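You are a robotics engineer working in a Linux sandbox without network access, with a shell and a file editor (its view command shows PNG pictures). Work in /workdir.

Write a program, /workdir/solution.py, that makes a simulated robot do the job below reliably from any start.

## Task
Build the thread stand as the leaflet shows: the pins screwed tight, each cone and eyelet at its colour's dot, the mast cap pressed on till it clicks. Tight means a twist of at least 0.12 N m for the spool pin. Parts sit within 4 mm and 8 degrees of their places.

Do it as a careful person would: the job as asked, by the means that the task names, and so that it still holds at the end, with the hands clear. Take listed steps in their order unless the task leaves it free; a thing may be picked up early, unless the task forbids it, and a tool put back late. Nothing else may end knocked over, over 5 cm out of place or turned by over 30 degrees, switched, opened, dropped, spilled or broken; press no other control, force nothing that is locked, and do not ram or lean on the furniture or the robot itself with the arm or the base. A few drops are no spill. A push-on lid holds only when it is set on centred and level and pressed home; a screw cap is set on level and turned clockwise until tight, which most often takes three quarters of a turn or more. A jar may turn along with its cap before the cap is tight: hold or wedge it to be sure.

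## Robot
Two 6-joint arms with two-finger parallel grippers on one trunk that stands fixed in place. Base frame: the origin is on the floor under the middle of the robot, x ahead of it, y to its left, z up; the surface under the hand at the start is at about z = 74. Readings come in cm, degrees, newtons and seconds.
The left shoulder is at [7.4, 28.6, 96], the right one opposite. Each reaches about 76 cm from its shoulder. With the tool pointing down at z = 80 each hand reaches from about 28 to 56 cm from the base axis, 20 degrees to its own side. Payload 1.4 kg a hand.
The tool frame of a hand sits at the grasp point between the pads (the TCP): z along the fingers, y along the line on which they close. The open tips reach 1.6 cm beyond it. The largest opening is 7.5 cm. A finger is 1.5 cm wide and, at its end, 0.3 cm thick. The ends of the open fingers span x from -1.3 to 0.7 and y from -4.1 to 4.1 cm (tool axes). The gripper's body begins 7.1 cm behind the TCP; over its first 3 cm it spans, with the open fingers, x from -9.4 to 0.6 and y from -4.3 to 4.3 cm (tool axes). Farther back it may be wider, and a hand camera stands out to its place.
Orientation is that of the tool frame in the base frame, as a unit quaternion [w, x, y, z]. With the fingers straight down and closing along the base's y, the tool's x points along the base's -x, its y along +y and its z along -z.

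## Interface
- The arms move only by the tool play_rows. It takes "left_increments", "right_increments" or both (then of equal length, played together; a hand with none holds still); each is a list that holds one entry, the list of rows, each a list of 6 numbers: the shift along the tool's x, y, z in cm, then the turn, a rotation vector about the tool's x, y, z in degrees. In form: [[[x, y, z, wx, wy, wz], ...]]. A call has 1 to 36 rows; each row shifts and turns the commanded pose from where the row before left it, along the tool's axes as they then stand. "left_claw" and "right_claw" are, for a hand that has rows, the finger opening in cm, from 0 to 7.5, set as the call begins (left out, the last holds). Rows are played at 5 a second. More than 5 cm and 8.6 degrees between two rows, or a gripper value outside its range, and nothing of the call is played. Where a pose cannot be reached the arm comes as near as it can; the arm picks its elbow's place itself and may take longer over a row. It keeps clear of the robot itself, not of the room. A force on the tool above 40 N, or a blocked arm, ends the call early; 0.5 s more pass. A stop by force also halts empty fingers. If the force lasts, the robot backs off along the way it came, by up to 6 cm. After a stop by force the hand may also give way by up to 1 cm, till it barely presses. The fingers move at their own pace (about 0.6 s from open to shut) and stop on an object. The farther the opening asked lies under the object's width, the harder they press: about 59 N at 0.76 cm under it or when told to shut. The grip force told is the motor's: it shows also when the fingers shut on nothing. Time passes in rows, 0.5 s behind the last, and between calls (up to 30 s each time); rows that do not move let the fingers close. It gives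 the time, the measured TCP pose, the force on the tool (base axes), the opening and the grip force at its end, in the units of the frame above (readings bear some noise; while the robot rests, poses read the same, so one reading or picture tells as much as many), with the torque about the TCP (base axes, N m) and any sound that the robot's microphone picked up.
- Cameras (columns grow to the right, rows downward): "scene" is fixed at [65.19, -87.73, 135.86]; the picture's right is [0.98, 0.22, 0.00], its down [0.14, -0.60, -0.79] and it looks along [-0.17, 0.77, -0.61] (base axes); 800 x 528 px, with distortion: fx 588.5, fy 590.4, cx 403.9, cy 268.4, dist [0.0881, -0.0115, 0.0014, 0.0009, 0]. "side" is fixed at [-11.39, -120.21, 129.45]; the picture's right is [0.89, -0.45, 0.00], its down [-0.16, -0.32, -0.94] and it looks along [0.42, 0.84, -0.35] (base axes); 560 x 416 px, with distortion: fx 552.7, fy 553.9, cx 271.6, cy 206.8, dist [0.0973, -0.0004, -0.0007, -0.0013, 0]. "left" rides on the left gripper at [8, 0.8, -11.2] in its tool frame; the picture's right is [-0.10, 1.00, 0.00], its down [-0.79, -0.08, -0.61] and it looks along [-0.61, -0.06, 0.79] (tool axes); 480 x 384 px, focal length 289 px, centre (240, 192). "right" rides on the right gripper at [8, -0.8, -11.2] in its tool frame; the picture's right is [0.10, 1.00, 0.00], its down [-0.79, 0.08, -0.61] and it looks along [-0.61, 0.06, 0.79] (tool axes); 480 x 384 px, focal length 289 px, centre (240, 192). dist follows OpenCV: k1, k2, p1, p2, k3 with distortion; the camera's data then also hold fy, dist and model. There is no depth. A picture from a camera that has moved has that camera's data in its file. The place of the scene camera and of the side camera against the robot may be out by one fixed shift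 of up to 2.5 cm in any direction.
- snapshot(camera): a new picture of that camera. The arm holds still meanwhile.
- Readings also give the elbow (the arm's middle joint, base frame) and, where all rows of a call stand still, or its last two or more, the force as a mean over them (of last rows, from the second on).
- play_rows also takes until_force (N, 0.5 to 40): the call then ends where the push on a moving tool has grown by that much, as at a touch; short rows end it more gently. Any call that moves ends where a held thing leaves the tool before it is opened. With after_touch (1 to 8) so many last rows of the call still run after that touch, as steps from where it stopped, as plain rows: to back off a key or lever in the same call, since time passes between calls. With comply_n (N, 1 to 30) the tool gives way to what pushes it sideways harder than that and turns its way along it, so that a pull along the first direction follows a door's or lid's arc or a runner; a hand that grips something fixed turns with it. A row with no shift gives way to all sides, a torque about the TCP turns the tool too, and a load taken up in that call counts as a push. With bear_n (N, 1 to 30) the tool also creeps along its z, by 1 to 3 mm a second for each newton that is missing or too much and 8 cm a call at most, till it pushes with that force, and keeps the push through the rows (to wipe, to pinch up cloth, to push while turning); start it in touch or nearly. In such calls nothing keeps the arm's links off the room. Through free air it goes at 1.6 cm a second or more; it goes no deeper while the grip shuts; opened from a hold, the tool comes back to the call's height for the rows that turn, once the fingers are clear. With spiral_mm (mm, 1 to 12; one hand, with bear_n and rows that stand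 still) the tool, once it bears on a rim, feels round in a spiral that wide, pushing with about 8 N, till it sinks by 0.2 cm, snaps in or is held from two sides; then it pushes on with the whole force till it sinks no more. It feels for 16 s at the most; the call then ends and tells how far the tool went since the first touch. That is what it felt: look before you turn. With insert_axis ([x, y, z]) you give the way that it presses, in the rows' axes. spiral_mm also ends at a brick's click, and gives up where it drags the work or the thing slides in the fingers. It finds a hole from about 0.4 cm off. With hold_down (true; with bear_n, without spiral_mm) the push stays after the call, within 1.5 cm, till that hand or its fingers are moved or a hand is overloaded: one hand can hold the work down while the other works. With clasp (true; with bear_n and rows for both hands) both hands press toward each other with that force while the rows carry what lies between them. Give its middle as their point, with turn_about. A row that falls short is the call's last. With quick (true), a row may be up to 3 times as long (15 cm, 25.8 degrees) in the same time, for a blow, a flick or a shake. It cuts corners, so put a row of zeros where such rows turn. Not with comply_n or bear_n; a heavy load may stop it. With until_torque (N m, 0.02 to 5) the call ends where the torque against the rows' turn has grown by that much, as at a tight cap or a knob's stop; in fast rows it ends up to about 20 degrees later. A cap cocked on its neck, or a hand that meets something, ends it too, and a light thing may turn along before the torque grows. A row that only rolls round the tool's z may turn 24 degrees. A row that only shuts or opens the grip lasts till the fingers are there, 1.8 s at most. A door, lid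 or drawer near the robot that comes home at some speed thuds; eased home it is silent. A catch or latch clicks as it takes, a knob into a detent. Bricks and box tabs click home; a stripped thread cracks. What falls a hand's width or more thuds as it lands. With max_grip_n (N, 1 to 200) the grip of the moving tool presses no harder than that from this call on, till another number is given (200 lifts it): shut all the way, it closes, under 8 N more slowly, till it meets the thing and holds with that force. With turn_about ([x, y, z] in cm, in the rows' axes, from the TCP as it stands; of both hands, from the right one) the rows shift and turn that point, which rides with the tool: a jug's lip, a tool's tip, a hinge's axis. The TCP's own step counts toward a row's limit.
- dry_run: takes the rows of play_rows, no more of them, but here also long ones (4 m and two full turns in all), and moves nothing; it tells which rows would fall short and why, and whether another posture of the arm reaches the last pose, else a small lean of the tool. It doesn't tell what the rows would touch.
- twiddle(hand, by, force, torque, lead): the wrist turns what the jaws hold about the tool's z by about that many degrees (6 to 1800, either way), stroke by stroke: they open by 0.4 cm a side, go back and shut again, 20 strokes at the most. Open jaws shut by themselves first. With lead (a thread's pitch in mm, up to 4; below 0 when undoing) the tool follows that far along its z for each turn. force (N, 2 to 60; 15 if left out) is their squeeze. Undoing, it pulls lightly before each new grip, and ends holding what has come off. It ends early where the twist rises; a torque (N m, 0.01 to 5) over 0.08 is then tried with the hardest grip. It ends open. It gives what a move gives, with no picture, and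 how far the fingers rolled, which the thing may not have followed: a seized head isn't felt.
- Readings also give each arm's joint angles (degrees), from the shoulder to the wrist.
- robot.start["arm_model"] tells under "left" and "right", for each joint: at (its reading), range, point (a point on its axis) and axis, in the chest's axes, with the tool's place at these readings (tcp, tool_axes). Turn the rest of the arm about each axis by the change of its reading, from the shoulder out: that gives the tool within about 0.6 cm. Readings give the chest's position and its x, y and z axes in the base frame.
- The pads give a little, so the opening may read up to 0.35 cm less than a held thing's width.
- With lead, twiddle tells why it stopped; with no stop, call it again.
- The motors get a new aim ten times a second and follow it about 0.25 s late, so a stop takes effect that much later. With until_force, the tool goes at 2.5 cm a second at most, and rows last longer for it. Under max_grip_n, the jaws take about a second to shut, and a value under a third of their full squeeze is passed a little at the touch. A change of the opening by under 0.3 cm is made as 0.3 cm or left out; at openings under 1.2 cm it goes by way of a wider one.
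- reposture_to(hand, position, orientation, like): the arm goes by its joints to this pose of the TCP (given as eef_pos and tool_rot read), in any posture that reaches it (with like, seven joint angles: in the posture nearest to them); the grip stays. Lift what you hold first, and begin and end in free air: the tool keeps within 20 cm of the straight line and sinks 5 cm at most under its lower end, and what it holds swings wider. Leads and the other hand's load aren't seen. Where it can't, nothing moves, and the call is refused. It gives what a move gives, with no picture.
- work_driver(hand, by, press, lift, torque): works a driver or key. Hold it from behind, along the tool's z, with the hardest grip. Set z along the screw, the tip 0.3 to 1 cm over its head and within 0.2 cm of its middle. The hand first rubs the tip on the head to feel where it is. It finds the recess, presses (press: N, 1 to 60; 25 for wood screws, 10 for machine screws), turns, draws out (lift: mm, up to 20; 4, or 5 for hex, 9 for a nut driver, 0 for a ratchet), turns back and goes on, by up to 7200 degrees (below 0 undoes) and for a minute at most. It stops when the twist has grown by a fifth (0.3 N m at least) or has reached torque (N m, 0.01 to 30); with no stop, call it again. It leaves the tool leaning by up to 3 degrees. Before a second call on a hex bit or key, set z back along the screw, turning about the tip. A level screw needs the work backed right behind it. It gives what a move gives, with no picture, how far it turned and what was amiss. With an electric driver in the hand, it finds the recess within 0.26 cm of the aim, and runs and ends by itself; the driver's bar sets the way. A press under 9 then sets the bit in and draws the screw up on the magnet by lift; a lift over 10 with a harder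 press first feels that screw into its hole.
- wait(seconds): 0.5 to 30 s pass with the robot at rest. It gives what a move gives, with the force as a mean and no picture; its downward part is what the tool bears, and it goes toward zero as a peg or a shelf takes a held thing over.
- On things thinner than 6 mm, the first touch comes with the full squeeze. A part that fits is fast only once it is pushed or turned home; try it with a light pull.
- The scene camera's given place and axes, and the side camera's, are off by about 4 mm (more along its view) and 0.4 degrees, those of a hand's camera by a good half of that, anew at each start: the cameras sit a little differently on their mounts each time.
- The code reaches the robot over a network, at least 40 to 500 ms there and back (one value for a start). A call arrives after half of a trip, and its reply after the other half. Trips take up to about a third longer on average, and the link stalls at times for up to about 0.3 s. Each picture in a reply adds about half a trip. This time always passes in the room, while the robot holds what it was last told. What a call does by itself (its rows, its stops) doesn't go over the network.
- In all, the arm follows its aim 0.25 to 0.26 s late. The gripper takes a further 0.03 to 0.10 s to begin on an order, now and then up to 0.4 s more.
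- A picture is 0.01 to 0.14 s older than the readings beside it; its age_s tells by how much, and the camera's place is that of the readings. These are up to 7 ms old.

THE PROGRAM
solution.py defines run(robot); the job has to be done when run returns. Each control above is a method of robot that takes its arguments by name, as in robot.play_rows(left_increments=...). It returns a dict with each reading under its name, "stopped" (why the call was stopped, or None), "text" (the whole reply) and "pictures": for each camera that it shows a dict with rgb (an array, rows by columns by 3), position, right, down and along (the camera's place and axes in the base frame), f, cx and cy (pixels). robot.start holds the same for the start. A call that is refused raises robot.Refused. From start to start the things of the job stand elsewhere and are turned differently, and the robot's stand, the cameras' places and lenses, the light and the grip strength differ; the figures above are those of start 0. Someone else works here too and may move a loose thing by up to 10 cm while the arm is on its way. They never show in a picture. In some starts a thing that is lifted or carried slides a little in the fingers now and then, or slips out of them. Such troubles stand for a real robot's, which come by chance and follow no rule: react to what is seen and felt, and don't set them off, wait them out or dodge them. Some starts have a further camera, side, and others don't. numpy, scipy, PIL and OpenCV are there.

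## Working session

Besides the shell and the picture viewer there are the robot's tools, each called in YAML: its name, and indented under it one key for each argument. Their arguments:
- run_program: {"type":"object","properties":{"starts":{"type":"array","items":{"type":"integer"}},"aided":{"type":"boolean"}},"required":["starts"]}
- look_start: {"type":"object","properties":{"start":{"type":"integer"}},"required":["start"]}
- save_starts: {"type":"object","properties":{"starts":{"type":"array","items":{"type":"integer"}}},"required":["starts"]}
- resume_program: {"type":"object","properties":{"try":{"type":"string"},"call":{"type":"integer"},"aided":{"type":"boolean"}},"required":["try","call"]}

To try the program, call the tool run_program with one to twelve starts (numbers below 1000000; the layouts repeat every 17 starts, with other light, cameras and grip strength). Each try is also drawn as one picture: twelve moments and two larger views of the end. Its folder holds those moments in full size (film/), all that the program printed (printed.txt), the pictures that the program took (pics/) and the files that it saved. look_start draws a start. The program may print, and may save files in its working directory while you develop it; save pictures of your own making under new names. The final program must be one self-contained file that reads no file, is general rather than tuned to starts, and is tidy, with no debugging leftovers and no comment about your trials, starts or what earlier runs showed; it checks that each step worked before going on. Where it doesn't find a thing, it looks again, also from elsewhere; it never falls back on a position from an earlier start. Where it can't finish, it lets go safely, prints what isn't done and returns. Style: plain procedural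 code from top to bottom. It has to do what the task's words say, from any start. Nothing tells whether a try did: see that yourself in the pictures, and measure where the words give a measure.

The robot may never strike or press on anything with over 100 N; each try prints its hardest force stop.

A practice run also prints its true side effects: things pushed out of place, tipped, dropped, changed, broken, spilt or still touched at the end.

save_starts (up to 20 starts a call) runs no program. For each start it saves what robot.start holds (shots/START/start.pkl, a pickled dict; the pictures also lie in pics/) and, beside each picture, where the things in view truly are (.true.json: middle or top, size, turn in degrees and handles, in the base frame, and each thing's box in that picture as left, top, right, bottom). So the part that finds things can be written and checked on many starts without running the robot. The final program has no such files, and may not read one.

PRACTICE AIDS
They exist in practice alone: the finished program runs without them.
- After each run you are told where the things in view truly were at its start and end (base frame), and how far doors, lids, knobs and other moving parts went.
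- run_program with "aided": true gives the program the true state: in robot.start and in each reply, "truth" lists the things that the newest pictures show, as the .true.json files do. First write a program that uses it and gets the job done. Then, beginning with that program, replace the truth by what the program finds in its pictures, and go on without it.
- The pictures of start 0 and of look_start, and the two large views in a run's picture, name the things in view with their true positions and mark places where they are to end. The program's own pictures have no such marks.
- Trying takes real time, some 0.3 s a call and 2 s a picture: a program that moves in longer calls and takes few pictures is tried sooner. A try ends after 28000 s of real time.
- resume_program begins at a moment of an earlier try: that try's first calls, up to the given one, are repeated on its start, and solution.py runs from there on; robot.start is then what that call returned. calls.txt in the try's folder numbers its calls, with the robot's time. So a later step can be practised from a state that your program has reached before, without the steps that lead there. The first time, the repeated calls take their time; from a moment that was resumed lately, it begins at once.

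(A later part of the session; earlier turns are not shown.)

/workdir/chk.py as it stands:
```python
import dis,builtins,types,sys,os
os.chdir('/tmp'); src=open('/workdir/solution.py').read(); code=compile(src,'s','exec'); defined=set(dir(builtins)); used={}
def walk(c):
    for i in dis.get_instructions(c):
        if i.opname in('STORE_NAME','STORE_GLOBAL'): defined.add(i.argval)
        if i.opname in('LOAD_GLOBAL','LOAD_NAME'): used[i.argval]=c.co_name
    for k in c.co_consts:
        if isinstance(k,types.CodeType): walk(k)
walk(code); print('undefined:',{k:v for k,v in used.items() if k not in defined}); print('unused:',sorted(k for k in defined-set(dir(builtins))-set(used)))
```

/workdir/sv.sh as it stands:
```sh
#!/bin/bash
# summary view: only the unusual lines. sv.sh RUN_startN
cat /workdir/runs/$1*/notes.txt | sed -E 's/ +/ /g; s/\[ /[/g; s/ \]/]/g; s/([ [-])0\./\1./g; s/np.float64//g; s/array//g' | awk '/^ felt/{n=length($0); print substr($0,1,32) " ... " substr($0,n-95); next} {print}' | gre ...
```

run_program:
  starts: [76,77,78,79,80,81,82,83]
  aided: false

```text
start 76: the program ran to its end; ended at 1690 s after 1017 calls; force stops 0; side effects: none; picture: runs/046_start76/film.png
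truly, at the start (base frame, cm): thread stand base middle [54.1, -18.2, 76.2], turned 76.0 degrees; cone holder middle [38.6, 5.1, 76.2], turned 75.0 degrees; thread cone middle [74.9, -45.0, 79.5], turned -2.0 degrees; cone holder middle [72.7, 11.2, 76.2], turned 140.0 degrees; thread cone middle [61.0, -51.0, 79.5], turned 125.0 degrees; cone holder middle [44.3, 32.9, 76.2], turned -126.0 degrees; thread cone middle [60.2, -41.4, 79.5], turned 94.0 degrees; cone holder middle [62.2, 6.1, 76.2], turned -135.0 degrees; thread cone middle [47.6, -47.8, 79.5], turned -126.0 degrees; mast tube middle [35.1, -43.3, 81.0], turned -97.0 degrees; mast extension middle [34.3, -49.6, 81.1], turned -97.0 degrees; thread guide middle [34.9, -14.0, 74.7], turned -94.0 degrees; spool pin middle [48.4, 4.2, 74.7], turned -24.0 degrees; spool pin middle [46.5, 18.6, 74.7], turned -88.0 degrees; spool pin middle [37.2, 17.1, 74.7], turned -168.0 degrees; spool pin middle [30.8, 29.9, 74.7], turned -146.0 degrees
truly, at the end (base frame, cm): thread stand base middle [53.9, -18.1, 76.2], turned 76.0 degrees; cone holder middle [51.8, -29.9, 79.2], turned 30.0 degrees; thread cone middle [51.8, -29.9, 82.8], turned 14.0 degrees; cone holder middle [57.6, -6.6, 79.2], turned 125.0 degrees; thread cone middle [53.7, -22.1, 82.8], turned 171.0 degrees; cone holder middle [55.6, -14.4, 79.2], turned -167.0 degrees; thread cone middle [55.6, -14.3, 82.8], turned 121.0 degrees; cone holder middle [53.7, -22.1, 79.2], turned -148.0 degrees; thread cone middle [57.6, -6.5, 82.8], turned -80.0 degrees; mast tube middle [49.6, -17.0, 81.8], turned 76.0 degrees; mast extension middle [49.7, -17.1, 92.0], turned 76.0 degrees; thread guide middle [50.0, -17.2, 96.8], turned 76.0 degrees;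 spool pin middle [51.7, -29.9, 79.6], turned 105.0 degrees; spool pin middle [55.7, -14.4, 79.6], turned 133.0 degrees; spool pin middle [57.6, -6.7, 79.6], turned -41.0 degrees; spool pin middle [53.7, -22.2, 79.6], turned 103.0 degrees
The thread stand is built.

start 77: the program ran to its end; ended at 2110 s after 1068 calls; force stops 0; side effects: none; picture: runs/046_start77/film.png
truly, at the start (base frame, cm): thread stand base middle [53.0, -11.0, 76.2], turned -90.0 degrees; cone holder middle [30.7, -3.6, 76.2], turned -6.0 degrees; thread cone middle [59.0, -52.0, 79.5], turned -131.0 degrees; cone holder middle [71.7, 23.8, 76.2], turned -63.0 degrees; thread cone middle [42.7, -52.2, 79.5], turned -130.0 degrees; cone holder middle [59.0, 12.1, 76.2], turned 43.0 degrees; thread cone middle [66.9, -35.8, 79.5], turned 83.0 degrees; cone holder middle [40.9, 35.1, 76.2], turned -129.0 degrees; thread cone middle [51.1, -39.2, 79.5], turned -96.0 degrees; mast tube middle [36.4, -36.0, 81.0], turned -89.0 degrees; mast extension middle [36.4, -42.4, 81.1], turned -89.0 degrees; thread guide middle [37.6, -11.0, 74.7], turned -90.0 degrees; spool pin middle [42.1, -4.1, 74.7], turned -88.0 degrees; spool pin middle [44.7, 12.9, 74.7], turned 89.0 degrees; spool pin middle [33.6, 9.0, 74.7], turned -132.0 degrees; spool pin middle [52.8, 19.1, 74.7], turned -173.0 degrees
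truly, at the end (base frame, cm): thread stand base middle [52.9, -11.0, 76.2], turned -90.0 degrees; cone holder middle [52.2, 1.0, 79.2], turned 23.0 degrees; thread cone middle [52.3, 1.0, 82.8], turned -101.0 degrees; cone holder middle [52.0, -23.0, 79.2], turned -115.0 degrees; thread cone middle [52.2, -7.0, 82.8], turned -67.0 degrees; cone holder middle [52.1, -14.9, 79.2], turned 15.0 degrees; thread cone middle [52.1, -14.9, 82.8], turned 98.0 degrees; cone holder middle [52.1, -7.0, 79.2], turned 170.0 degrees; thread cone middle [52.1, -22.9, 82.8], turned -51.0 degrees; mast tube middle [57.2, -11.0, 81.8], turned -90.0 degrees; mast extension middle [57.2, -11.0, 92.0], turned -90.0 degrees; thread guide middle [56.8, -11.0, 96.8], turned -91.0 degrees; spool pin middle [52.0, -23.0, 79.6], turned 110.0 degrees; spool pin middle [52.1, 1.0, 79.6], turned 170.0 degrees; spool pin middle [52.1, -7.0, 79.6], turned 134.0 degrees; spool pin middle [52.0, -15.0, 79.6], turned 19.0 degrees
The thread stand is built.

start 78: the program ran to its end; ended at 1654 s after 1018 calls; force stops 0; side effects: none; picture: runs/046_start78/film.png
truly, at the start (base frame, cm): thread stand base middle [51.7, -10.1, 76.2], turned -96.0 degrees; cone holder middle [49.6, 25.3, 76.2], turned -66.0 degrees; thread cone middle [58.1, -45.0, 79.5], turned -51.0 degrees; cone holder middle [69.7, 6.1, 76.2], turned -48.0 degrees; thread cone middle [48.4, -60.4, 79.5], turned -66.0 degrees; cone holder middle [37.2, 5.0, 76.2], turned 135.0 degrees; thread cone middle [54.7, -32.5, 79.5], turned -69.0 degrees; cone holder middle [65.0, 30.2, 76.2], turned -109.0 degrees; thread cone middle [47.1, -42.4, 79.5], turned 111.0 degrees; mast tube middle [29.8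, -41.2, 81.0], turned -66.0 degrees; mast extension middle [32.4, -47.1, 81.1], turned -66.0 degrees; thread guide middle [26.1, -4.1, 74.7], turned 88.0 degrees; spool pin middle [36.6, -7.7, 74.7], turned 35.0 degrees; spool pin middle [32.2, 14.7, 74.7], turned 148.0 degrees; spool pin middle [30.3, 19.3, 74.7], turned -147.0 degrees; spool pin middle [33.9, 26.7, 74.7], turned 15.0 degrees
truly, at the end (base frame, cm): thread stand base middle [51.6, -10.0, 76.2], turned -96.0 degrees; cone holder middle [51.2, -6.0, 79.2], turned -100.0 degrees; thread cone middle [52.0, 1.9, 82.8], turned -26.0 degrees; cone holder middle [49.6, -21.9, 79.2], turned -67.0 degrees; thread cone middle [51.2, -6.1, 82.8], turned -24.0 degrees; cone holder middle [52.0, 1.9, 79.2], turned 143.0 degrees; thread cone middle [50.4, -13.9, 82.8], turned -52.0 degrees; cone holder middle [50.4, -13.9, 79.2], turned -146.0 degrees; thread cone middle [49.7, -21.9, 82.8], turned 136.0 degrees; mast tube middle [56.0, -10.5, 81.8], turned -96.0 degrees; mast extension middle [56.0, -10.5, 92.0], turned -95.0 degrees; thread guide middle [55.6, -10.4, 96.8], turned -95.0 degrees; spool pin middle [52.0, 2.0, 79.6], turned -101.0 degrees; spool pin middle [50.4, -14.0, 79.6], turned 111.0 degrees; spool pin middle [49.6, -21.9, 79.6], turned 83.0 degrees; spool pin middle [51.2, -6.0, 79.6], turned 120.0 degrees
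The thread stand is built.

start 79: the program ran to its end; ended at 1859 s after 1069 calls; force stops 0; side effects: none; picture: runs/046_start79/film.png
truly, at the start (base frame, cm): thread stand base middle [53.3, -10.9, 76.2], turned -87.0 degrees; cone holder middle [70.1, 17.5, 76.2], turned 62.0 degrees; thread cone middle [57.6, -56.9, 79.5], turned -165.0 degrees; cone holder middle [41.5, 28.9, 76.2], turned -85.0 degrees; thread cone middle [47.3, -53.8, 79.5], turned -23.0 degrees; cone holder middle [63.7, 29.0, 76.2], turned -138.0 degrees; thread cone middle [52.3, -35.4, 79.5], turned 103.0 degrees; cone holder middle [28.5, 38.8, 76.2], turned 62.0 degrees; thread cone middle [43.7, -36.7, 79.5], turned -66.0 degrees; mast tube middle [29.1, -42.8, 81.0], turned -65.0 degrees; mast extension middle [31.8, -48.6, 81.1], turned -65.0 degrees; thread guide middle [25.4, -15.0, 74.7], turned 99.0 degrees; spool pin middle [35.9, -3.1, 74.7], turned 161.0 degrees; spool pin middle [43.9, 13.1, 74.7], turned 54.0 degrees; spool pin middle [32.5, 17.7, 74.7], turned 100.0 degrees; spool pin middle [29.3, 27.4, 74.7], turned -174.0 degrees
truly, at the end (base frame, cm): thread stand base middle [53.0, -10.9, 76.2], turned -86.0 degrees; cone holder middle [53.1, -23.0, 79.2], turned 36.0 degrees; thread cone middle [51.5, 1.0, 82.8], turned -100.0 degrees; cone holder middle [51.4, 1.0, 79.2], turned -111.0 degrees; thread cone middle [52.0, -6.9, 82.8], turned 27.0 degrees; cone holder middle [52.0, -6.9, 79.2], turned -165.0 degrees; thread cone middle [52.6, -14.9, 82.8], turned 120.0 degrees; cone holder middle [52.6, -14.9, 79.2], turned -56.0 degrees; thread cone middle [53.1, -23.0, 82.8], turned -48.0 degrees; mast tube middle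 [57.4, -10.6, 81.8], turned -86.0 degrees; mast extension middle [57.4, -10.6, 92.0], turned -86.0 degrees; thread guide middle [57.0, -10.6, 96.8], turned -86.0 degrees; spool pin middle [51.4, 1.0, 79.6], turned -124.0 degrees; spool pin middle [51.9, -7.0, 79.6], turned 30.0 degrees; spool pin middle [52.5, -15.0, 79.6], turned 36.0 degrees; spool pin middle [53.0, -22.9, 79.6], turned 96.0 degrees
The thread stand is built.

start 80: the program ran to its end; ended at 1916 s after 938 calls; force stops 0; side effects: none; picture: runs/046_start80/film.png
truly, at the start (base frame, cm): thread stand base middle [52.8, -10.1, 76.2], turned -155.0 degrees; cone holder middle [32.1, 39.4, 76.2], turned -165.0 degrees; thread cone middle [58.3, -43.4, 79.5], turned -132.0 degrees; cone holder middle [44.8, 36.1, 76.2], turned -12.0 degrees; thread cone middle [45.2, -42.4, 79.5], turned -31.0 degrees; cone holder middle [55.5, 13.7, 76.2], turned 3.0 degrees; thread cone middle [65.7, -29.0, 79.5], turned 130.0 degrees; cone holder middle [67.9, 13.3, 76.2], turned 52.0 degrees; thread cone middle [44.2, -29.7, 79.5], turned -110.0 degrees; mast tube middle [33.0, -36.1, 81.0], turned -88.0 degrees; mast extension middle [33.2, -42.5, 81.1], turned -88.0 degrees; thread guide middle [29.6, 0.2, 74.7], turned 85.0 degrees; spool pin middle [38.9, 13.5, 74.7], turned -107.0 degrees; spool pin middle [32.5, 22.2, 74.7], turned 65.0 degrees; spool pin middle [50.9, 25.2, 74.7], turned 132.0 degrees; spool pin middle [28.9, 27.4, 74.7], turned -85.0 degrees
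truly, at the end (base frame, cm): thread stand base middle [48.8, -11.9, 76.2], turned -153.0 degrees; cone holder middle [44.9, -13.0, 79.2], turned 101.0 degrees; thread cone middle [59.3, -5.8, 82.8], turned -107.0 degrees; cone holder middle [52.1, -9.4, 79.2], turned -60.0 degrees; thread cone middle [52.1, -9.4, 82.8], turned 11.0 degrees; cone holder middle [59.2, -5.8, 79.2], turned -16.0 degrees; thread cone middle [45.0, -13.0, 82.8], turned 155.0 degrees; cone holder middle [37.7, -16.6, 79.2], turned 18.0 degrees; thread cone middle [37.8, -16.7, 82.8], turned -84.0 degrees; mast tube middle [50.8, -15.8, 81.8], turned 27.0 degrees; mast extension middle [50.8, -15.9, 92.0], turned 26.0 degrees; thread guide middle [50.6, -15.5, 96.8], turned -153.0 degrees; spool pin middle [59.2, -5.8, 79.6], turned 177.0 degrees; spool pin middle [52.0, -9.4, 79.6], turned 112.0 degrees; spool pin middle [37.7, -16.6, 79.6], turned 39.0 degrees; spool pin middle [44.9, -13.0, 79.6], turned 110.0 degrees
The thread stand is built.

start 81: the program ran to its end; ended at 1699 s after 998 calls; force stops 0; side effects: none; picture: runs/046_start81/film.png
truly, at the start (base frame, cm): thread stand base middle [53.0, -11.9, 76.2], turned -89.0 degrees; cone holder middle [66.9, -14.0, 76.2], turned 19.0 degrees; thread cone middle [57.0, -49.6, 79.5], turned 40.0 degrees; cone holder middle [65.2, 16.8, 76.2], turned -133.0 degrees; thread cone middle [56.8, -60.0, 79.5], turned -4.0 degrees; cone holder middle [36.5, 37.2, 76.2], turned -162.0 degrees; thread cone middle [65.3, -34.3, 79.5], turned 148.0 degrees; cone holder middle [51.7, 13.5, 76.2], turned -135.0 degrees; thread cone middle [49.9, -40.0, 79.5], turned 76.0 degrees; mast tube middle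 [36.5, -37.8, 81.0], turned -73.0 degrees; mast extension middle [38.4, -43.9, 81.1], turned -73.0 degrees; thread guide middle [39.1, -14.3, 74.7], turned 82.0 degrees; spool pin middle [35.3, 3.2, 74.7], turned -175.0 degrees; spool pin middle [36.4, 11.0, 74.7], turned -174.0 degrees; spool pin middle [40.4, 19.7, 74.7], turned -136.0 degrees; spool pin middle [55.8, 27.5, 74.7], turned -77.0 degrees
truly, at the end (base frame, cm): thread stand base middle [52.6, -11.9, 76.2], turned -89.0 degrees; cone holder middle [52.0, -15.9, 79.2], turned 7.0 degrees; thread cone middle [51.6, 0.0, 82.8], turned 58.0 degrees; cone holder middle [52.2, -23.9, 79.2], turned -161.0 degrees; thread cone middle [51.8, -8.0, 82.8], turned 43.0 degrees; cone holder middle [51.5, 0.1, 79.2], turned 138.0 degrees; thread cone middle [52.1, -15.9, 82.8], turned 167.0 degrees; cone holder middle [51.8, -8.0, 79.2], turned -164.0 degrees; thread cone middle [52.3, -23.9, 82.8], turned 110.0 degrees; mast tube middle [57.0, -11.8, 81.8], turned -89.0 degrees; mast extension middle [57.0, -11.8, 92.0], turned -88.0 degrees; thread guide middle [56.6, -11.8, 96.8], turned -89.0 degrees; spool pin middle [51.7, -7.9, 79.6], turned 141.0 degrees; spool pin middle [51.9, -15.9, 79.6], turned -167.0 degrees; spool pin middle [51.5, 0.1, 79.6], turned 151.0 degrees; spool pin middle [52.1, -23.9, 79.6], turned 113.0 degrees
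The thread stand is built.

start 82: the program ran to its end; ended at 1823 s after 1070 calls; force stops 0; side effects: none; picture: runs/046_start82/film.png
truly, at the start (base frame, cm): thread stand base middle [54.0, -11.6, 76.2], turned 87.0 degrees; cone holder middle [30.9, 28.4, 76.2], turned -106.0 degrees; thread cone middle [65.5, -42.3, 79.5], turned -49.0 degrees; cone holder middle [48.5, 25.2, 76.2], turned -176.0 degrees; thread cone middle [58.2, -52.5, 79.5], turned 3.0 degrees; cone holder middle [64.0, 18.8, 76.2], turned -139.0 degrees; thread cone middle [54.7, -39.6, 79.5], turned 140.0 degrees; cone holder middle [39.1, 16.4, 76.2], turned 46.0 degrees; thread cone middle [40.4, -38.3, 79.5], turned 92.0 degrees; mast tube middle [39.5, -50.0, 81.0], turned -96.0 degrees; mast extension middle [38.8, -56.4, 81.1], turned -96.0 degrees; thread guide middle [35.2, -19.2, 74.7], turned -97.0 degrees; spool pin middle [41.3, 2.4, 74.7], turned -35.0 degrees; spool pin middle [29.1, 0.1, 74.7], turned -159.0 degrees; spool pin middle [29.8, 15.9, 74.7], turned -66.0 degrees; spool pin middle [54.4, 15.9, 74.7], turned -68.0 degrees
truly, at the end (base frame, cm): thread stand base middle [53.8, -11.6, 76.2], turned 87.0 degrees; cone holder middle [54.4, -15.7, 79.2], turned -154.0 degrees; thread cone middle [54.0, -23.7, 82.8], turned -24.0 degrees; cone holder middle [54.8, -7.6, 79.2], turned 150.0 degrees; thread cone middle [54.4, -15.7, 82.8], turned 45.0 degrees; cone holder middle [55.3, 0.3, 79.2], turned -158.0 degrees; thread cone middle [54.8, -7.6, 82.8], turned 168.0 degrees; cone holder middle [54.0, -23.6, 79.2], turned 13.0 degrees; thread cone middle [55.3, 0.3, 82.8], turned 134.0 degrees; mast tube middle [49.4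, -11.4, 81.8], turned 87.0 degrees; mast extension middle [49.4, -11.3, 92.0], turned 86.0 degrees; thread guide middle [49.8, -11.4, 96.8], turned 86.0 degrees; spool pin middle [53.9, -23.6, 79.6], turned -176.0 degrees; spool pin middle [54.3, -15.7, 79.6], turned 105.0 degrees; spool pin middle [55.2, 0.3, 79.6], turned -163.0 degrees; spool pin middle [54.8, -7.7, 79.6], turned 145.0 degrees
The thread stand is built.

start 83: the program ran to its end; ended at 1550 s after 917 calls; force stops 0; side effects: none; picture: runs/046_start83/film.png
truly, at the start (base frame, cm): thread stand base middle [47.2, 0.0, 76.2], turned -91.0 degrees; cone holder middle [61.5, -10.2, 76.2], turned -152.0 degrees; thread cone middle [57.4, -45.2, 79.5], turned 27.0 degrees; cone holder middle [28.7, 16.1, 76.2], turned 18.0 degrees; thread cone middle [45.6, -37.9, 79.5], turned -11.0 degrees; cone holder middle [42.3, 48.1, 76.2], turned 10.0 degrees; thread cone middle [72.4, -28.5, 79.5], turned 56.0 degrees; cone holder middle [54.6, 32.9, 76.2], turned 2.0 degrees; thread cone middle [41.5, -23.0, 79.5], turned 24.0 degrees; mast tube middle [33.2, -34.0, 81.0], turned -119.0 degrees; mast extension middle [30.2, -39.6, 81.1], turned -119.0 degrees; thread guide middle [31.7, -1.7, 74.7], turned -63.0 degrees; spool pin middle [49.5, 21.3, 74.7], turned 157.0 degrees; spool pin middle [38.9, 22.5, 74.7], turned -146.0 degrees; spool pin middle [29.5, 22.9, 78.0], turned -109.0 degrees; spool pin middle [37.4, 31.0, 74.7], turned 50.0 degrees
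truly, at the end (base frame, cm): thread stand base middle [47.1, -0.1, 76.2], turned -91.0 degrees; cone holder middle [46.2, -12.1, 79.2], turned -152.0 degrees; thread cone middle [46.5, 12.0, 82.8], turned 73.0 degrees; cone holder middle [46.3, -4.1, 79.2], turned -13.0 degrees; thread cone middle [46.3, 3.9, 82.8], turned 84.0 degrees; cone holder middle [46.5, 11.9, 79.2], turned -35.0 degrees; thread cone middle [46.4, -4.1, 82.8], turned 71.0 degrees; cone holder middle [46.4, 4.0, 79.2], turned -29.0 degrees; thread cone middle [46.3, -12.2, 82.8], turned 37.0 degrees; mast tube middle [51.5, -0.1, 81.8], turned -91.0 degrees; mast extension middle [51.5, -0.1, 92.0], turned -91.0 degrees; thread guide middle [51.1, -0.1, 96.8], turned -91.0 degrees; spool pin middle [46.4, 11.9, 79.6], turned 55.0 degrees; spool pin middle [46.2, -12.1, 79.6], turned -155.0 degrees; spool pin middle [46.3, -4.1, 79.6], turned -151.0 degrees; spool pin middle [46.3, 3.9, 79.6], turned 151.0 degrees
The thread stand is built.
```

```bash
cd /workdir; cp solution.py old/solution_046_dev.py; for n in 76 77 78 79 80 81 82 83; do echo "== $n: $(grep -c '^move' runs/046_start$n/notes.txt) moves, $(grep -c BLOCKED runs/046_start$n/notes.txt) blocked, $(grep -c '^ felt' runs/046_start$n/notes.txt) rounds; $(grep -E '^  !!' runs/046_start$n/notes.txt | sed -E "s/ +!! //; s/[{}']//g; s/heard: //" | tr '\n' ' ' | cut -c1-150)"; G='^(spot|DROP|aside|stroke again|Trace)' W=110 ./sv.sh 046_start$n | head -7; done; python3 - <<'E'
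import cv2,numpy as np
ims=[]
for n in range(76,84):
    im=cv2.imread(f'/workdir/runs/046_start{n}/film.png'); h,w=im.shape[:2]
    if n==76: print(im.shape)
    import glob; f=sorted(glob.glob(f'/workdir/runs/046_start{n}/film/*'))[-1]; ims.append(cv2.resize(cv2.imread(f),(480,317)))
cv2.imwrite('/workdir/v/a.png',np.vstack([np.hstack(ims[i:i+4]) for i in (0,4)]))
E
```

```text
== 76: 25 moves, 0 blocked, 4 rounds; 101.30 right hand out of reach, approached as far as the arm can: "row 2 (row 2: the arm would meet the robots body; short by 0.5 cm and 2.0 degrees)"
spot pin [([32.5, 12.9, 74.8], -.1, .72), ([32.2, 13.0, 74.8], -.1, .32), ([33.7, 14.1, 74.8], -.1, .17)]
== 77: 23 moves, 8 blocked, 4 rounds; 2093.90 snap 
spot pin [([51.0, -27.5, 75.6], -.3, .08), ([53.0, -27.4, 75.6], -.3, .07), ([50.8, -27.5, 76.4], -.1, .06)]
spot pin [([42.0, -4.0, 74.8], -.1, .29), ([41.9, -3.1, 74.8], -.1, .14), ([43.7, -.6, 75.6], .1, .12)]
spot pin [([42.9, -27.4, 77.9], 1.0, .46), ([44.9, -25.8, 74.8], -.1, .18), ([44.9, -27.9, 74.8], -.1, .17)]
aside holder 8.63 [71.67 23.82 76.19] [57.5 27. 74.]
== 78: 24 moves, 3 blocked, 4 rounds; 1639.90 snap 
== 79: 23 moves, 3 blocked, 5 rounds; 493.40 stopped: stopped in row 23 (left hand): the held thing left the tool; the commanded pose is now the measured one, thud, stopped in row 23 (left
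stroke again right 40.00 105 55 -35
DROPPED pin [39.49 .14 77.85] F=[-2 1 -1] M=[.0, -.11, .07] w=0.0 g=40
spot pin [([35.5, 3.8, 74.8], -.1, .77), ([35.4, 3.9, 74.8], -.1, .28), ([40.0, .6, 74.8], -.1, .14)]
== 80: 21 moves, 0 blocked, 4 rounds; 1901.50 snap 
== 81: 22 moves, 3 blocked, 4 rounds; 1685.80 snap 
== 82: 24 moves, 0 blocked, 4 rounds; 1810.00 snap 
== 83: 23 moves, 1 blocked, 4 rounds; 1228.40 stopped: stopped in row 3 (right hand): the held thing left the tool; the commanded pose is now the measured one, stopped in row 3 (right hand
DROPPED cone [58.25 -45.18 78.62] F=[-1 1 -2] M=[-.02, -.03, -.08] w=2.66 g=16
spot cone [([58.0, -45.0, 79.5], 1.0, .66), ([61.1, -44.1, 76.4], -.1, .26), ([60.3, -47.4, 76.4], -.1, .24)]
(1000, 1280, 3)
```

```bash
cd /workdir && ls && wc -l src/*.py && cat mk.sh
```

```text
__pycache__
chk.py
dev.py
ed.py
f1.py
f10.py
f2.py
f3.py
f4.py
f5.py
f6.py
f7.py
f8.py
f9.py
im.py
lay.py
lay2.py
m1.py
m2.py
mk.sh
mont.py
nv.sh
old
ov.py
p1.py
p10.py
p11.py
p12.py
p13.py
p14.py
p15.py
p16.py
p17.py
p18.py
p19.py
p2.py
p20.py
p21.py
p22.py
p3.py
p4.py
p5.py
p6.py
p7.py
p8.py
p9.py
pics
q1.py
q10.py
q11.py
q12.py
q13.py
q14.py
q15.py
q16.py
q17.py
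q18.py
q19.py
q2.py
q20.py
q21.py
q22.py
q23.py
q24.py
q25.py
q26.py
q27.py
q28.py
q29.py
q3.py
q30.py
q31.py
q4.py
q5.py
q6.py
q7.py
q8.py
q9.py
rc.sh
runs
shots
showlog.py
solution.py
src
start0
sv.sh
tl.sh
v
   178 src/a_kin.py
    74 src/b_move.py
   238 src/c_vis.py
   109 src/d_cal.py
   105 src/e_parts.py
   319 src/f_find.py
   227 src/g_plan.py
   630 src/h_do.py
   113 src/i_job.py
    11 src/t10.py
    13 src/t11.py
    11 src/t12.py
    14 src/t13.py
    13 src/t14.py
     5 src/t15.py
    16 src/t16.py
     6 src/t17.py
     6 src/t18.py
    28 src/t19.py
    27 src/t20.py
    17 src/t21.py
     5 src/t22.py
     8 src/t23.py
    10 src/t24.py
     9 src/t25.py
     7 src/t4.py
    32 src/t5.py
    28 src/t6.py
    22 src/t7.py
    31 src/t8.py
    19 src/t9.py
    23 src/tlib.py
    44 src/x_dev.py
  2398 total
#!/bin/bash
cat /workdir/src/[a-w]_*.py /workdir/src/x_dev.py "$@" > /workdir/solution.py; python3 -m py_compile /workdir/solution.py
python3 /workdir/chk.py
```

View /workdir/v/a.png

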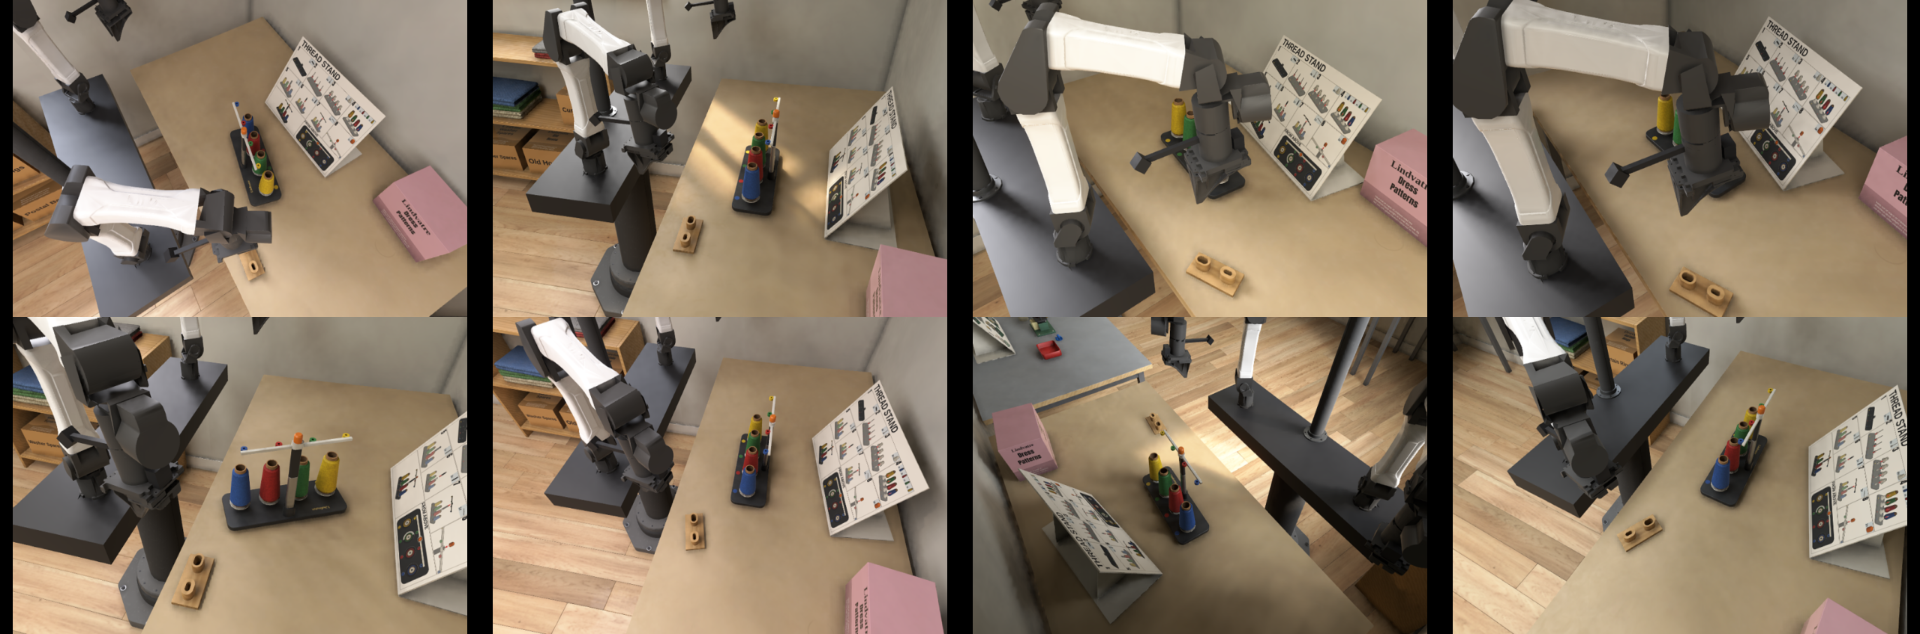

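```bash
cd /workdir && cat src/a_kin.py src/b_move.py
```

```text
import cv2
import numpy as np
from scipy.optimize import least_squares, linear_sum_assignment
from scipy.spatial import cKDTree
from scipy.spatial.transform import Rotation

# Lengths are in cm, angles in degrees, poses are 4 x 4 matrices in the robot's base frame.
X, Y, Z = np.eye(3)
SIDE = {'left': 1, 'right': -1}
TABLE = 74.0
state = {}                      # the robot, its last reply, its calibration and the parts' places


# ---------------------------------------------------------------- poses

inv = np.linalg.inv


def rot(axis, degrees):
    x, y, z = axis
    K = np.array([[0, -z, y], [z, 0, -x], [-y, x, 0]])
    angle = np.radians(degrees)[..., None, None]
    return np.eye(3) + np.sin(angle) * K + (1 - np.cos(angle)) * (K @ K)


def pose(p=(0, 0, 0), R=np.eye(3)):
    T = np.zeros(max(np.shape(p)[:-1], R.shape[:-2]) + (4, 4))
    T[..., :3, :3], T[..., :3, 3], T[..., 3, 3] = R, p, 1
    return T


def apply(T, points):
    return np.asarray(points, float) @ T[:3, :3].T + T[:3, 3]


def twist(x):
    return pose(x[:3], cv2.Rodrigues(np.radians(x[3:6]))[0])


def untwist(T):
    return np.concatenate([T[..., :3, 3], Rotation.from_matrix(T[..., :3, :3]).as_rotvec(degrees=True)], -1)


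def shifted(T, shift):
    return pose(shift) @ T


def upright(x, y, yaw=0.0, z=TABLE):
    return pose((x, y, z), rot(Z, yaw))


def heading(v):
    return np.degrees(np.arctan2(v[..., 1], v[..., 0]))


def wrap(degrees):
    return (degrees + 180) % 360 - 180


def norm(v):
    return np.linalg.norm(v, axis=-1)


def tool(p, toward, tilt=0.0):
    """Fingers down, leaning by tilt toward the heading that the hand camera faces."""
    return pose(p, rot(Z, toward) @ rot(Y, 180 - tilt))


# ---------------------------------------------------------------- the arms

WRIST_TO_TCP = np.array([4.4, 0, 16.64])
# The readings' errors: six joint offsets, shift and lean of the arm's foot, sag and play of
# the wrist, the camera's shift and turn on its mount, and the sag of the shoulder.
ERROR_MEAN = np.r_[0, .75, .1, 0, 0, 0, 0, 0, -.1, 0, -1.3, .28, .12, .19, np.zeros(6), .45]
ERROR_SPREAD = np.r_[.6, .5, .5, 3, 2, 2, .25, .25, .2, .3, .4, .2, .12, .05, [.17] * 3, [.2] * 3, .3]


def shoulder(hand):
    return np.array([6, 30 * SIDE[hand], 96.0])


def arm_points(hand, q):
    """The tool's pose, and the places of elbow, wrist pitch joint, wrist and the motor behind the wrist."""
    q = q.T
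    R = rot(Z, q[0])
    elbow = shoulder(hand) + 2 * R[..., 0] + 26.4 * (R @ rot(Y, q[1]))[..., 2]
    bend = elbow + R @ rot(Y, q[1] + q[2]) @ [-6, 0, 24.5]
    R = R @ rot(Y, q[1] + q[2] + q[3])
    wrist = bend + 7.39 * R[..., 2]
    motor = wrist - 4.8 * R[..., 0]
    R = R @ rot(X, q[4]) @ rot(Z, q[5])
    return pose(wrist + R @ WRIST_TO_TCP, R), elbow, bend, wrist, motor


def forward(hand, q):
    return arm_points(hand, q)[0]


def inverse(hand, T):
    """Joint angles for a pose; the elbow is straight where the arm is too short."""
    w = T[..., :3, 3] - T[..., :3, :3] @ WRIST_TO_TCP - shoulder(hand)
    R = rot(Z, -heading(w)) @ T[..., :3, :3]
    pitch = np.arctan2(-R[..., 0, 2], -R[..., 2, 2]) + np.pi
    r, h = norm(w[..., :2]) - 2 - 7.39 * np.sin(pitch), w[..., 2] - 7.39 * np.cos(pitch)
    upper, fore = 26.4, np.hypot(6, 24.5)
    c = np.clip((r * r + h * h - upper ** 2 - fore ** 2) / (2 * upper * fore), -1, 1)
    q1 = np.arctan2(r, h) - np.arctan2(fore * np.sqrt(1 - c * c), upper + fore * c)
    q2 = np.arccos(c) + np.arctan2(6, 24.5)
    return np.degrees([np.radians(heading(w)), q1, q2, pitch - q1 - q2, -np.arcsin(np.clip(R[..., 1, 2], -1, 1)),
                       np.arctan2(R[..., 1, 0], R[..., 1, 1])]).T


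def margin(q):
    """Degrees left to the nearest joint stop."""
    return np.minimum(q - [-120, -60, 20, -88, -88, -118], [120, 118, 172, 88, 88, 118] - q).min(-1)


def arm_model(hand, e):
    """An arm with errors e. The readings are right about the TCP in the middle of the arm's range."""
    q = np.array([0, 25, 95, 60, 0, 0.0])
    lean = pose(shoulder(hand)) @ twist(np.r_[0, 0, 0, e[9:11], 0]) @ pose(-shoulder(hand))
    foot = shifted(lean, e[6:9] + (forward(hand, q) - lean @ forward(hand, q + e[:6]))[:3, 3])
    return dict(error=e, foot=foot, camera=state['mount'][hand] @ twist(e[14:20]))


def joint_errors(hand, q):
    """By how much the joints truly differ from their readings; the foot's share fades near full stretch."""
    arm, (T, _, bend, *_) = state['arm'][hand], arm_points(hand, q)
    e = arm['error']
    errors = wrap(inverse(hand, T + .001 * (arm['foot'] @ T - T)) - q) / .001
    errors = e[:6] + errors / np.maximum(abs(errors).max(-1, keepdims=True) / 7.4, 1)
    pitch, lean = np.radians(q[..., 1:4].sum(-1)), np.radians(q[..., 4])
    on_pitch = np.sin(pitch) * (1.0 + 0.52 * np.cos(lean))
    errors[..., 1] += e[20] * (norm((bend - shoulder(hand))[..., :2]) / 32 - 1)
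    errors[..., 3] += e[11] * on_pitch + e[12] * np.tanh(on_pitch / .1)
    errors[..., 4] += e[13] * np.tanh(5 * np.sin(lean) * np.cos(pitch))
    return errors


def true_tool(hand, q):
    return forward(hand, q + joint_errors(hand, q))


def true_camera(hand, q):
    return true_tool(hand, q) @ state['arm'][hand]['camera']


def joints_for(hand, T, rounds=4):
    """The joint readings at which the tool truly stands at T."""
    q = true = inverse(hand, T)
    for _ in range(rounds):
        q = true - joint_errors(hand, np.maximum(q, [-999, -999, 16, -999, -999, -999]))
    return q


def can_reach(hand, T):
    return inverse(hand, T)[..., 2] > 14.5


def read_pose(hand):
    w, x, y, z = state['reply'][hand + '_tool_rot']
    return pose(state['reply'][hand + '_eef_pos'], Rotation.from_quat([x, y, z, w]).as_matrix())


def joints(hand):
    return inverse(hand, read_pose(hand))


def here(hand):
    return true_tool(hand, joints(hand))


def width(hand):
    return state['reply'][hand + '_width']


def bearing(hand, p):
    return heading(p[..., :2] - shoulder(hand)[:2])

# ---------------------------------------------------------------- moving

def command(name, **arguments):
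    state['reply'] = getattr(state['robot'], name)(**arguments)
    return state['reply']


def play(hand, path, claw=None, **options):
    """Leads the arm through joint readings, one a row, from where it was last told to be. Tells if it got through."""
    if claw is not None:
        options[hand + '_claw'] = float(np.clip(claw, 0, 7.5))
    poses = [state['told'][hand]] + [forward(hand, q) for q in path]
    rows = []
    for A, B in zip(poses, poses[1:]):
        pieces = 1 + int(max(norm(untwist(inv(A) @ B).reshape(2, 3)) / [4.9, 8.5]) / (3 if 'quick' in options else 1))
        step = untwist(inv(A) @ B) / pieces
        rows += [untwist(inv(twist(k * step)) @ twist((k + 1) * step)).tolist() for k in range(pieces)]
    state['told'][hand] = poses[-1]
    for i in range(0, len(rows), 36):
        if command('play_rows', **{hand + '_increments': [rows[i:i + 36]]}, **options)['stopped']:
            state['told'][hand] = read_pose(hand)
            return False
    return True


def told(hand):
    return true_tool(hand, inverse(hand, state['told'][hand]))


def loaded_joints(hand):
    """The joint readings of a hand that pushes, with the bending that the motors don't see."""
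    q = joints(hand)
    return q - [.3, .3, .35, .14, .14, .14] * (inverse(hand, state['told'][hand]) - q)


def height_over(hand, T):
    return (true_tool(hand, loaded_joints(hand)) - T)[2, 3]


def line(hand, A, B, step=3.0):
    d = untwist(inv(A) @ B)
    n = int(max(1, np.ceil(norm(d[:3]) / step), np.ceil(norm(d[3:]) / 6)))
    return [joints_for(hand, A @ twist(d * k / n)) for k in range(1, n + 1)]


def swing(hand, qa, qb, step=4.0):
    """A path that is straight in the joints."""
    poses = forward(hand, np.linspace(qa, qb, 21))
    rows = inv(poses[:-1]) @ poses[1:]
    turns = np.degrees(Rotation.from_matrix(rows[:, :3, :3]).magnitude())
    count = int(20 * max(norm(rows[:, :3, 3]).max() / step, turns.max() / 8)) + 1
    return list(np.linspace(qa, qb, count + 1)[1:])


def straight(hand, T, step=3.0, **options):
    return play(hand, line(hand, told(hand), T, step), **options)


def settle(hand, T, within=0.05):
    for _ in range(3):
        off = untwist(inv(here(hand)) @ T)
        if norm(off[:3]) < within and norm(off[3:]) < 0.5:
            break
        state['told'][hand] = read_pose(hand)
        straight(hand, T)


def grip(hand, opening):
    play(hand, [inverse(hand, state['told'][hand])] * 2, claw=opening)


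def squeeze(hand, force):
    play(hand, [inverse(hand, state['told'][hand])] * 2, claw=0, max_grip_n=force)
```

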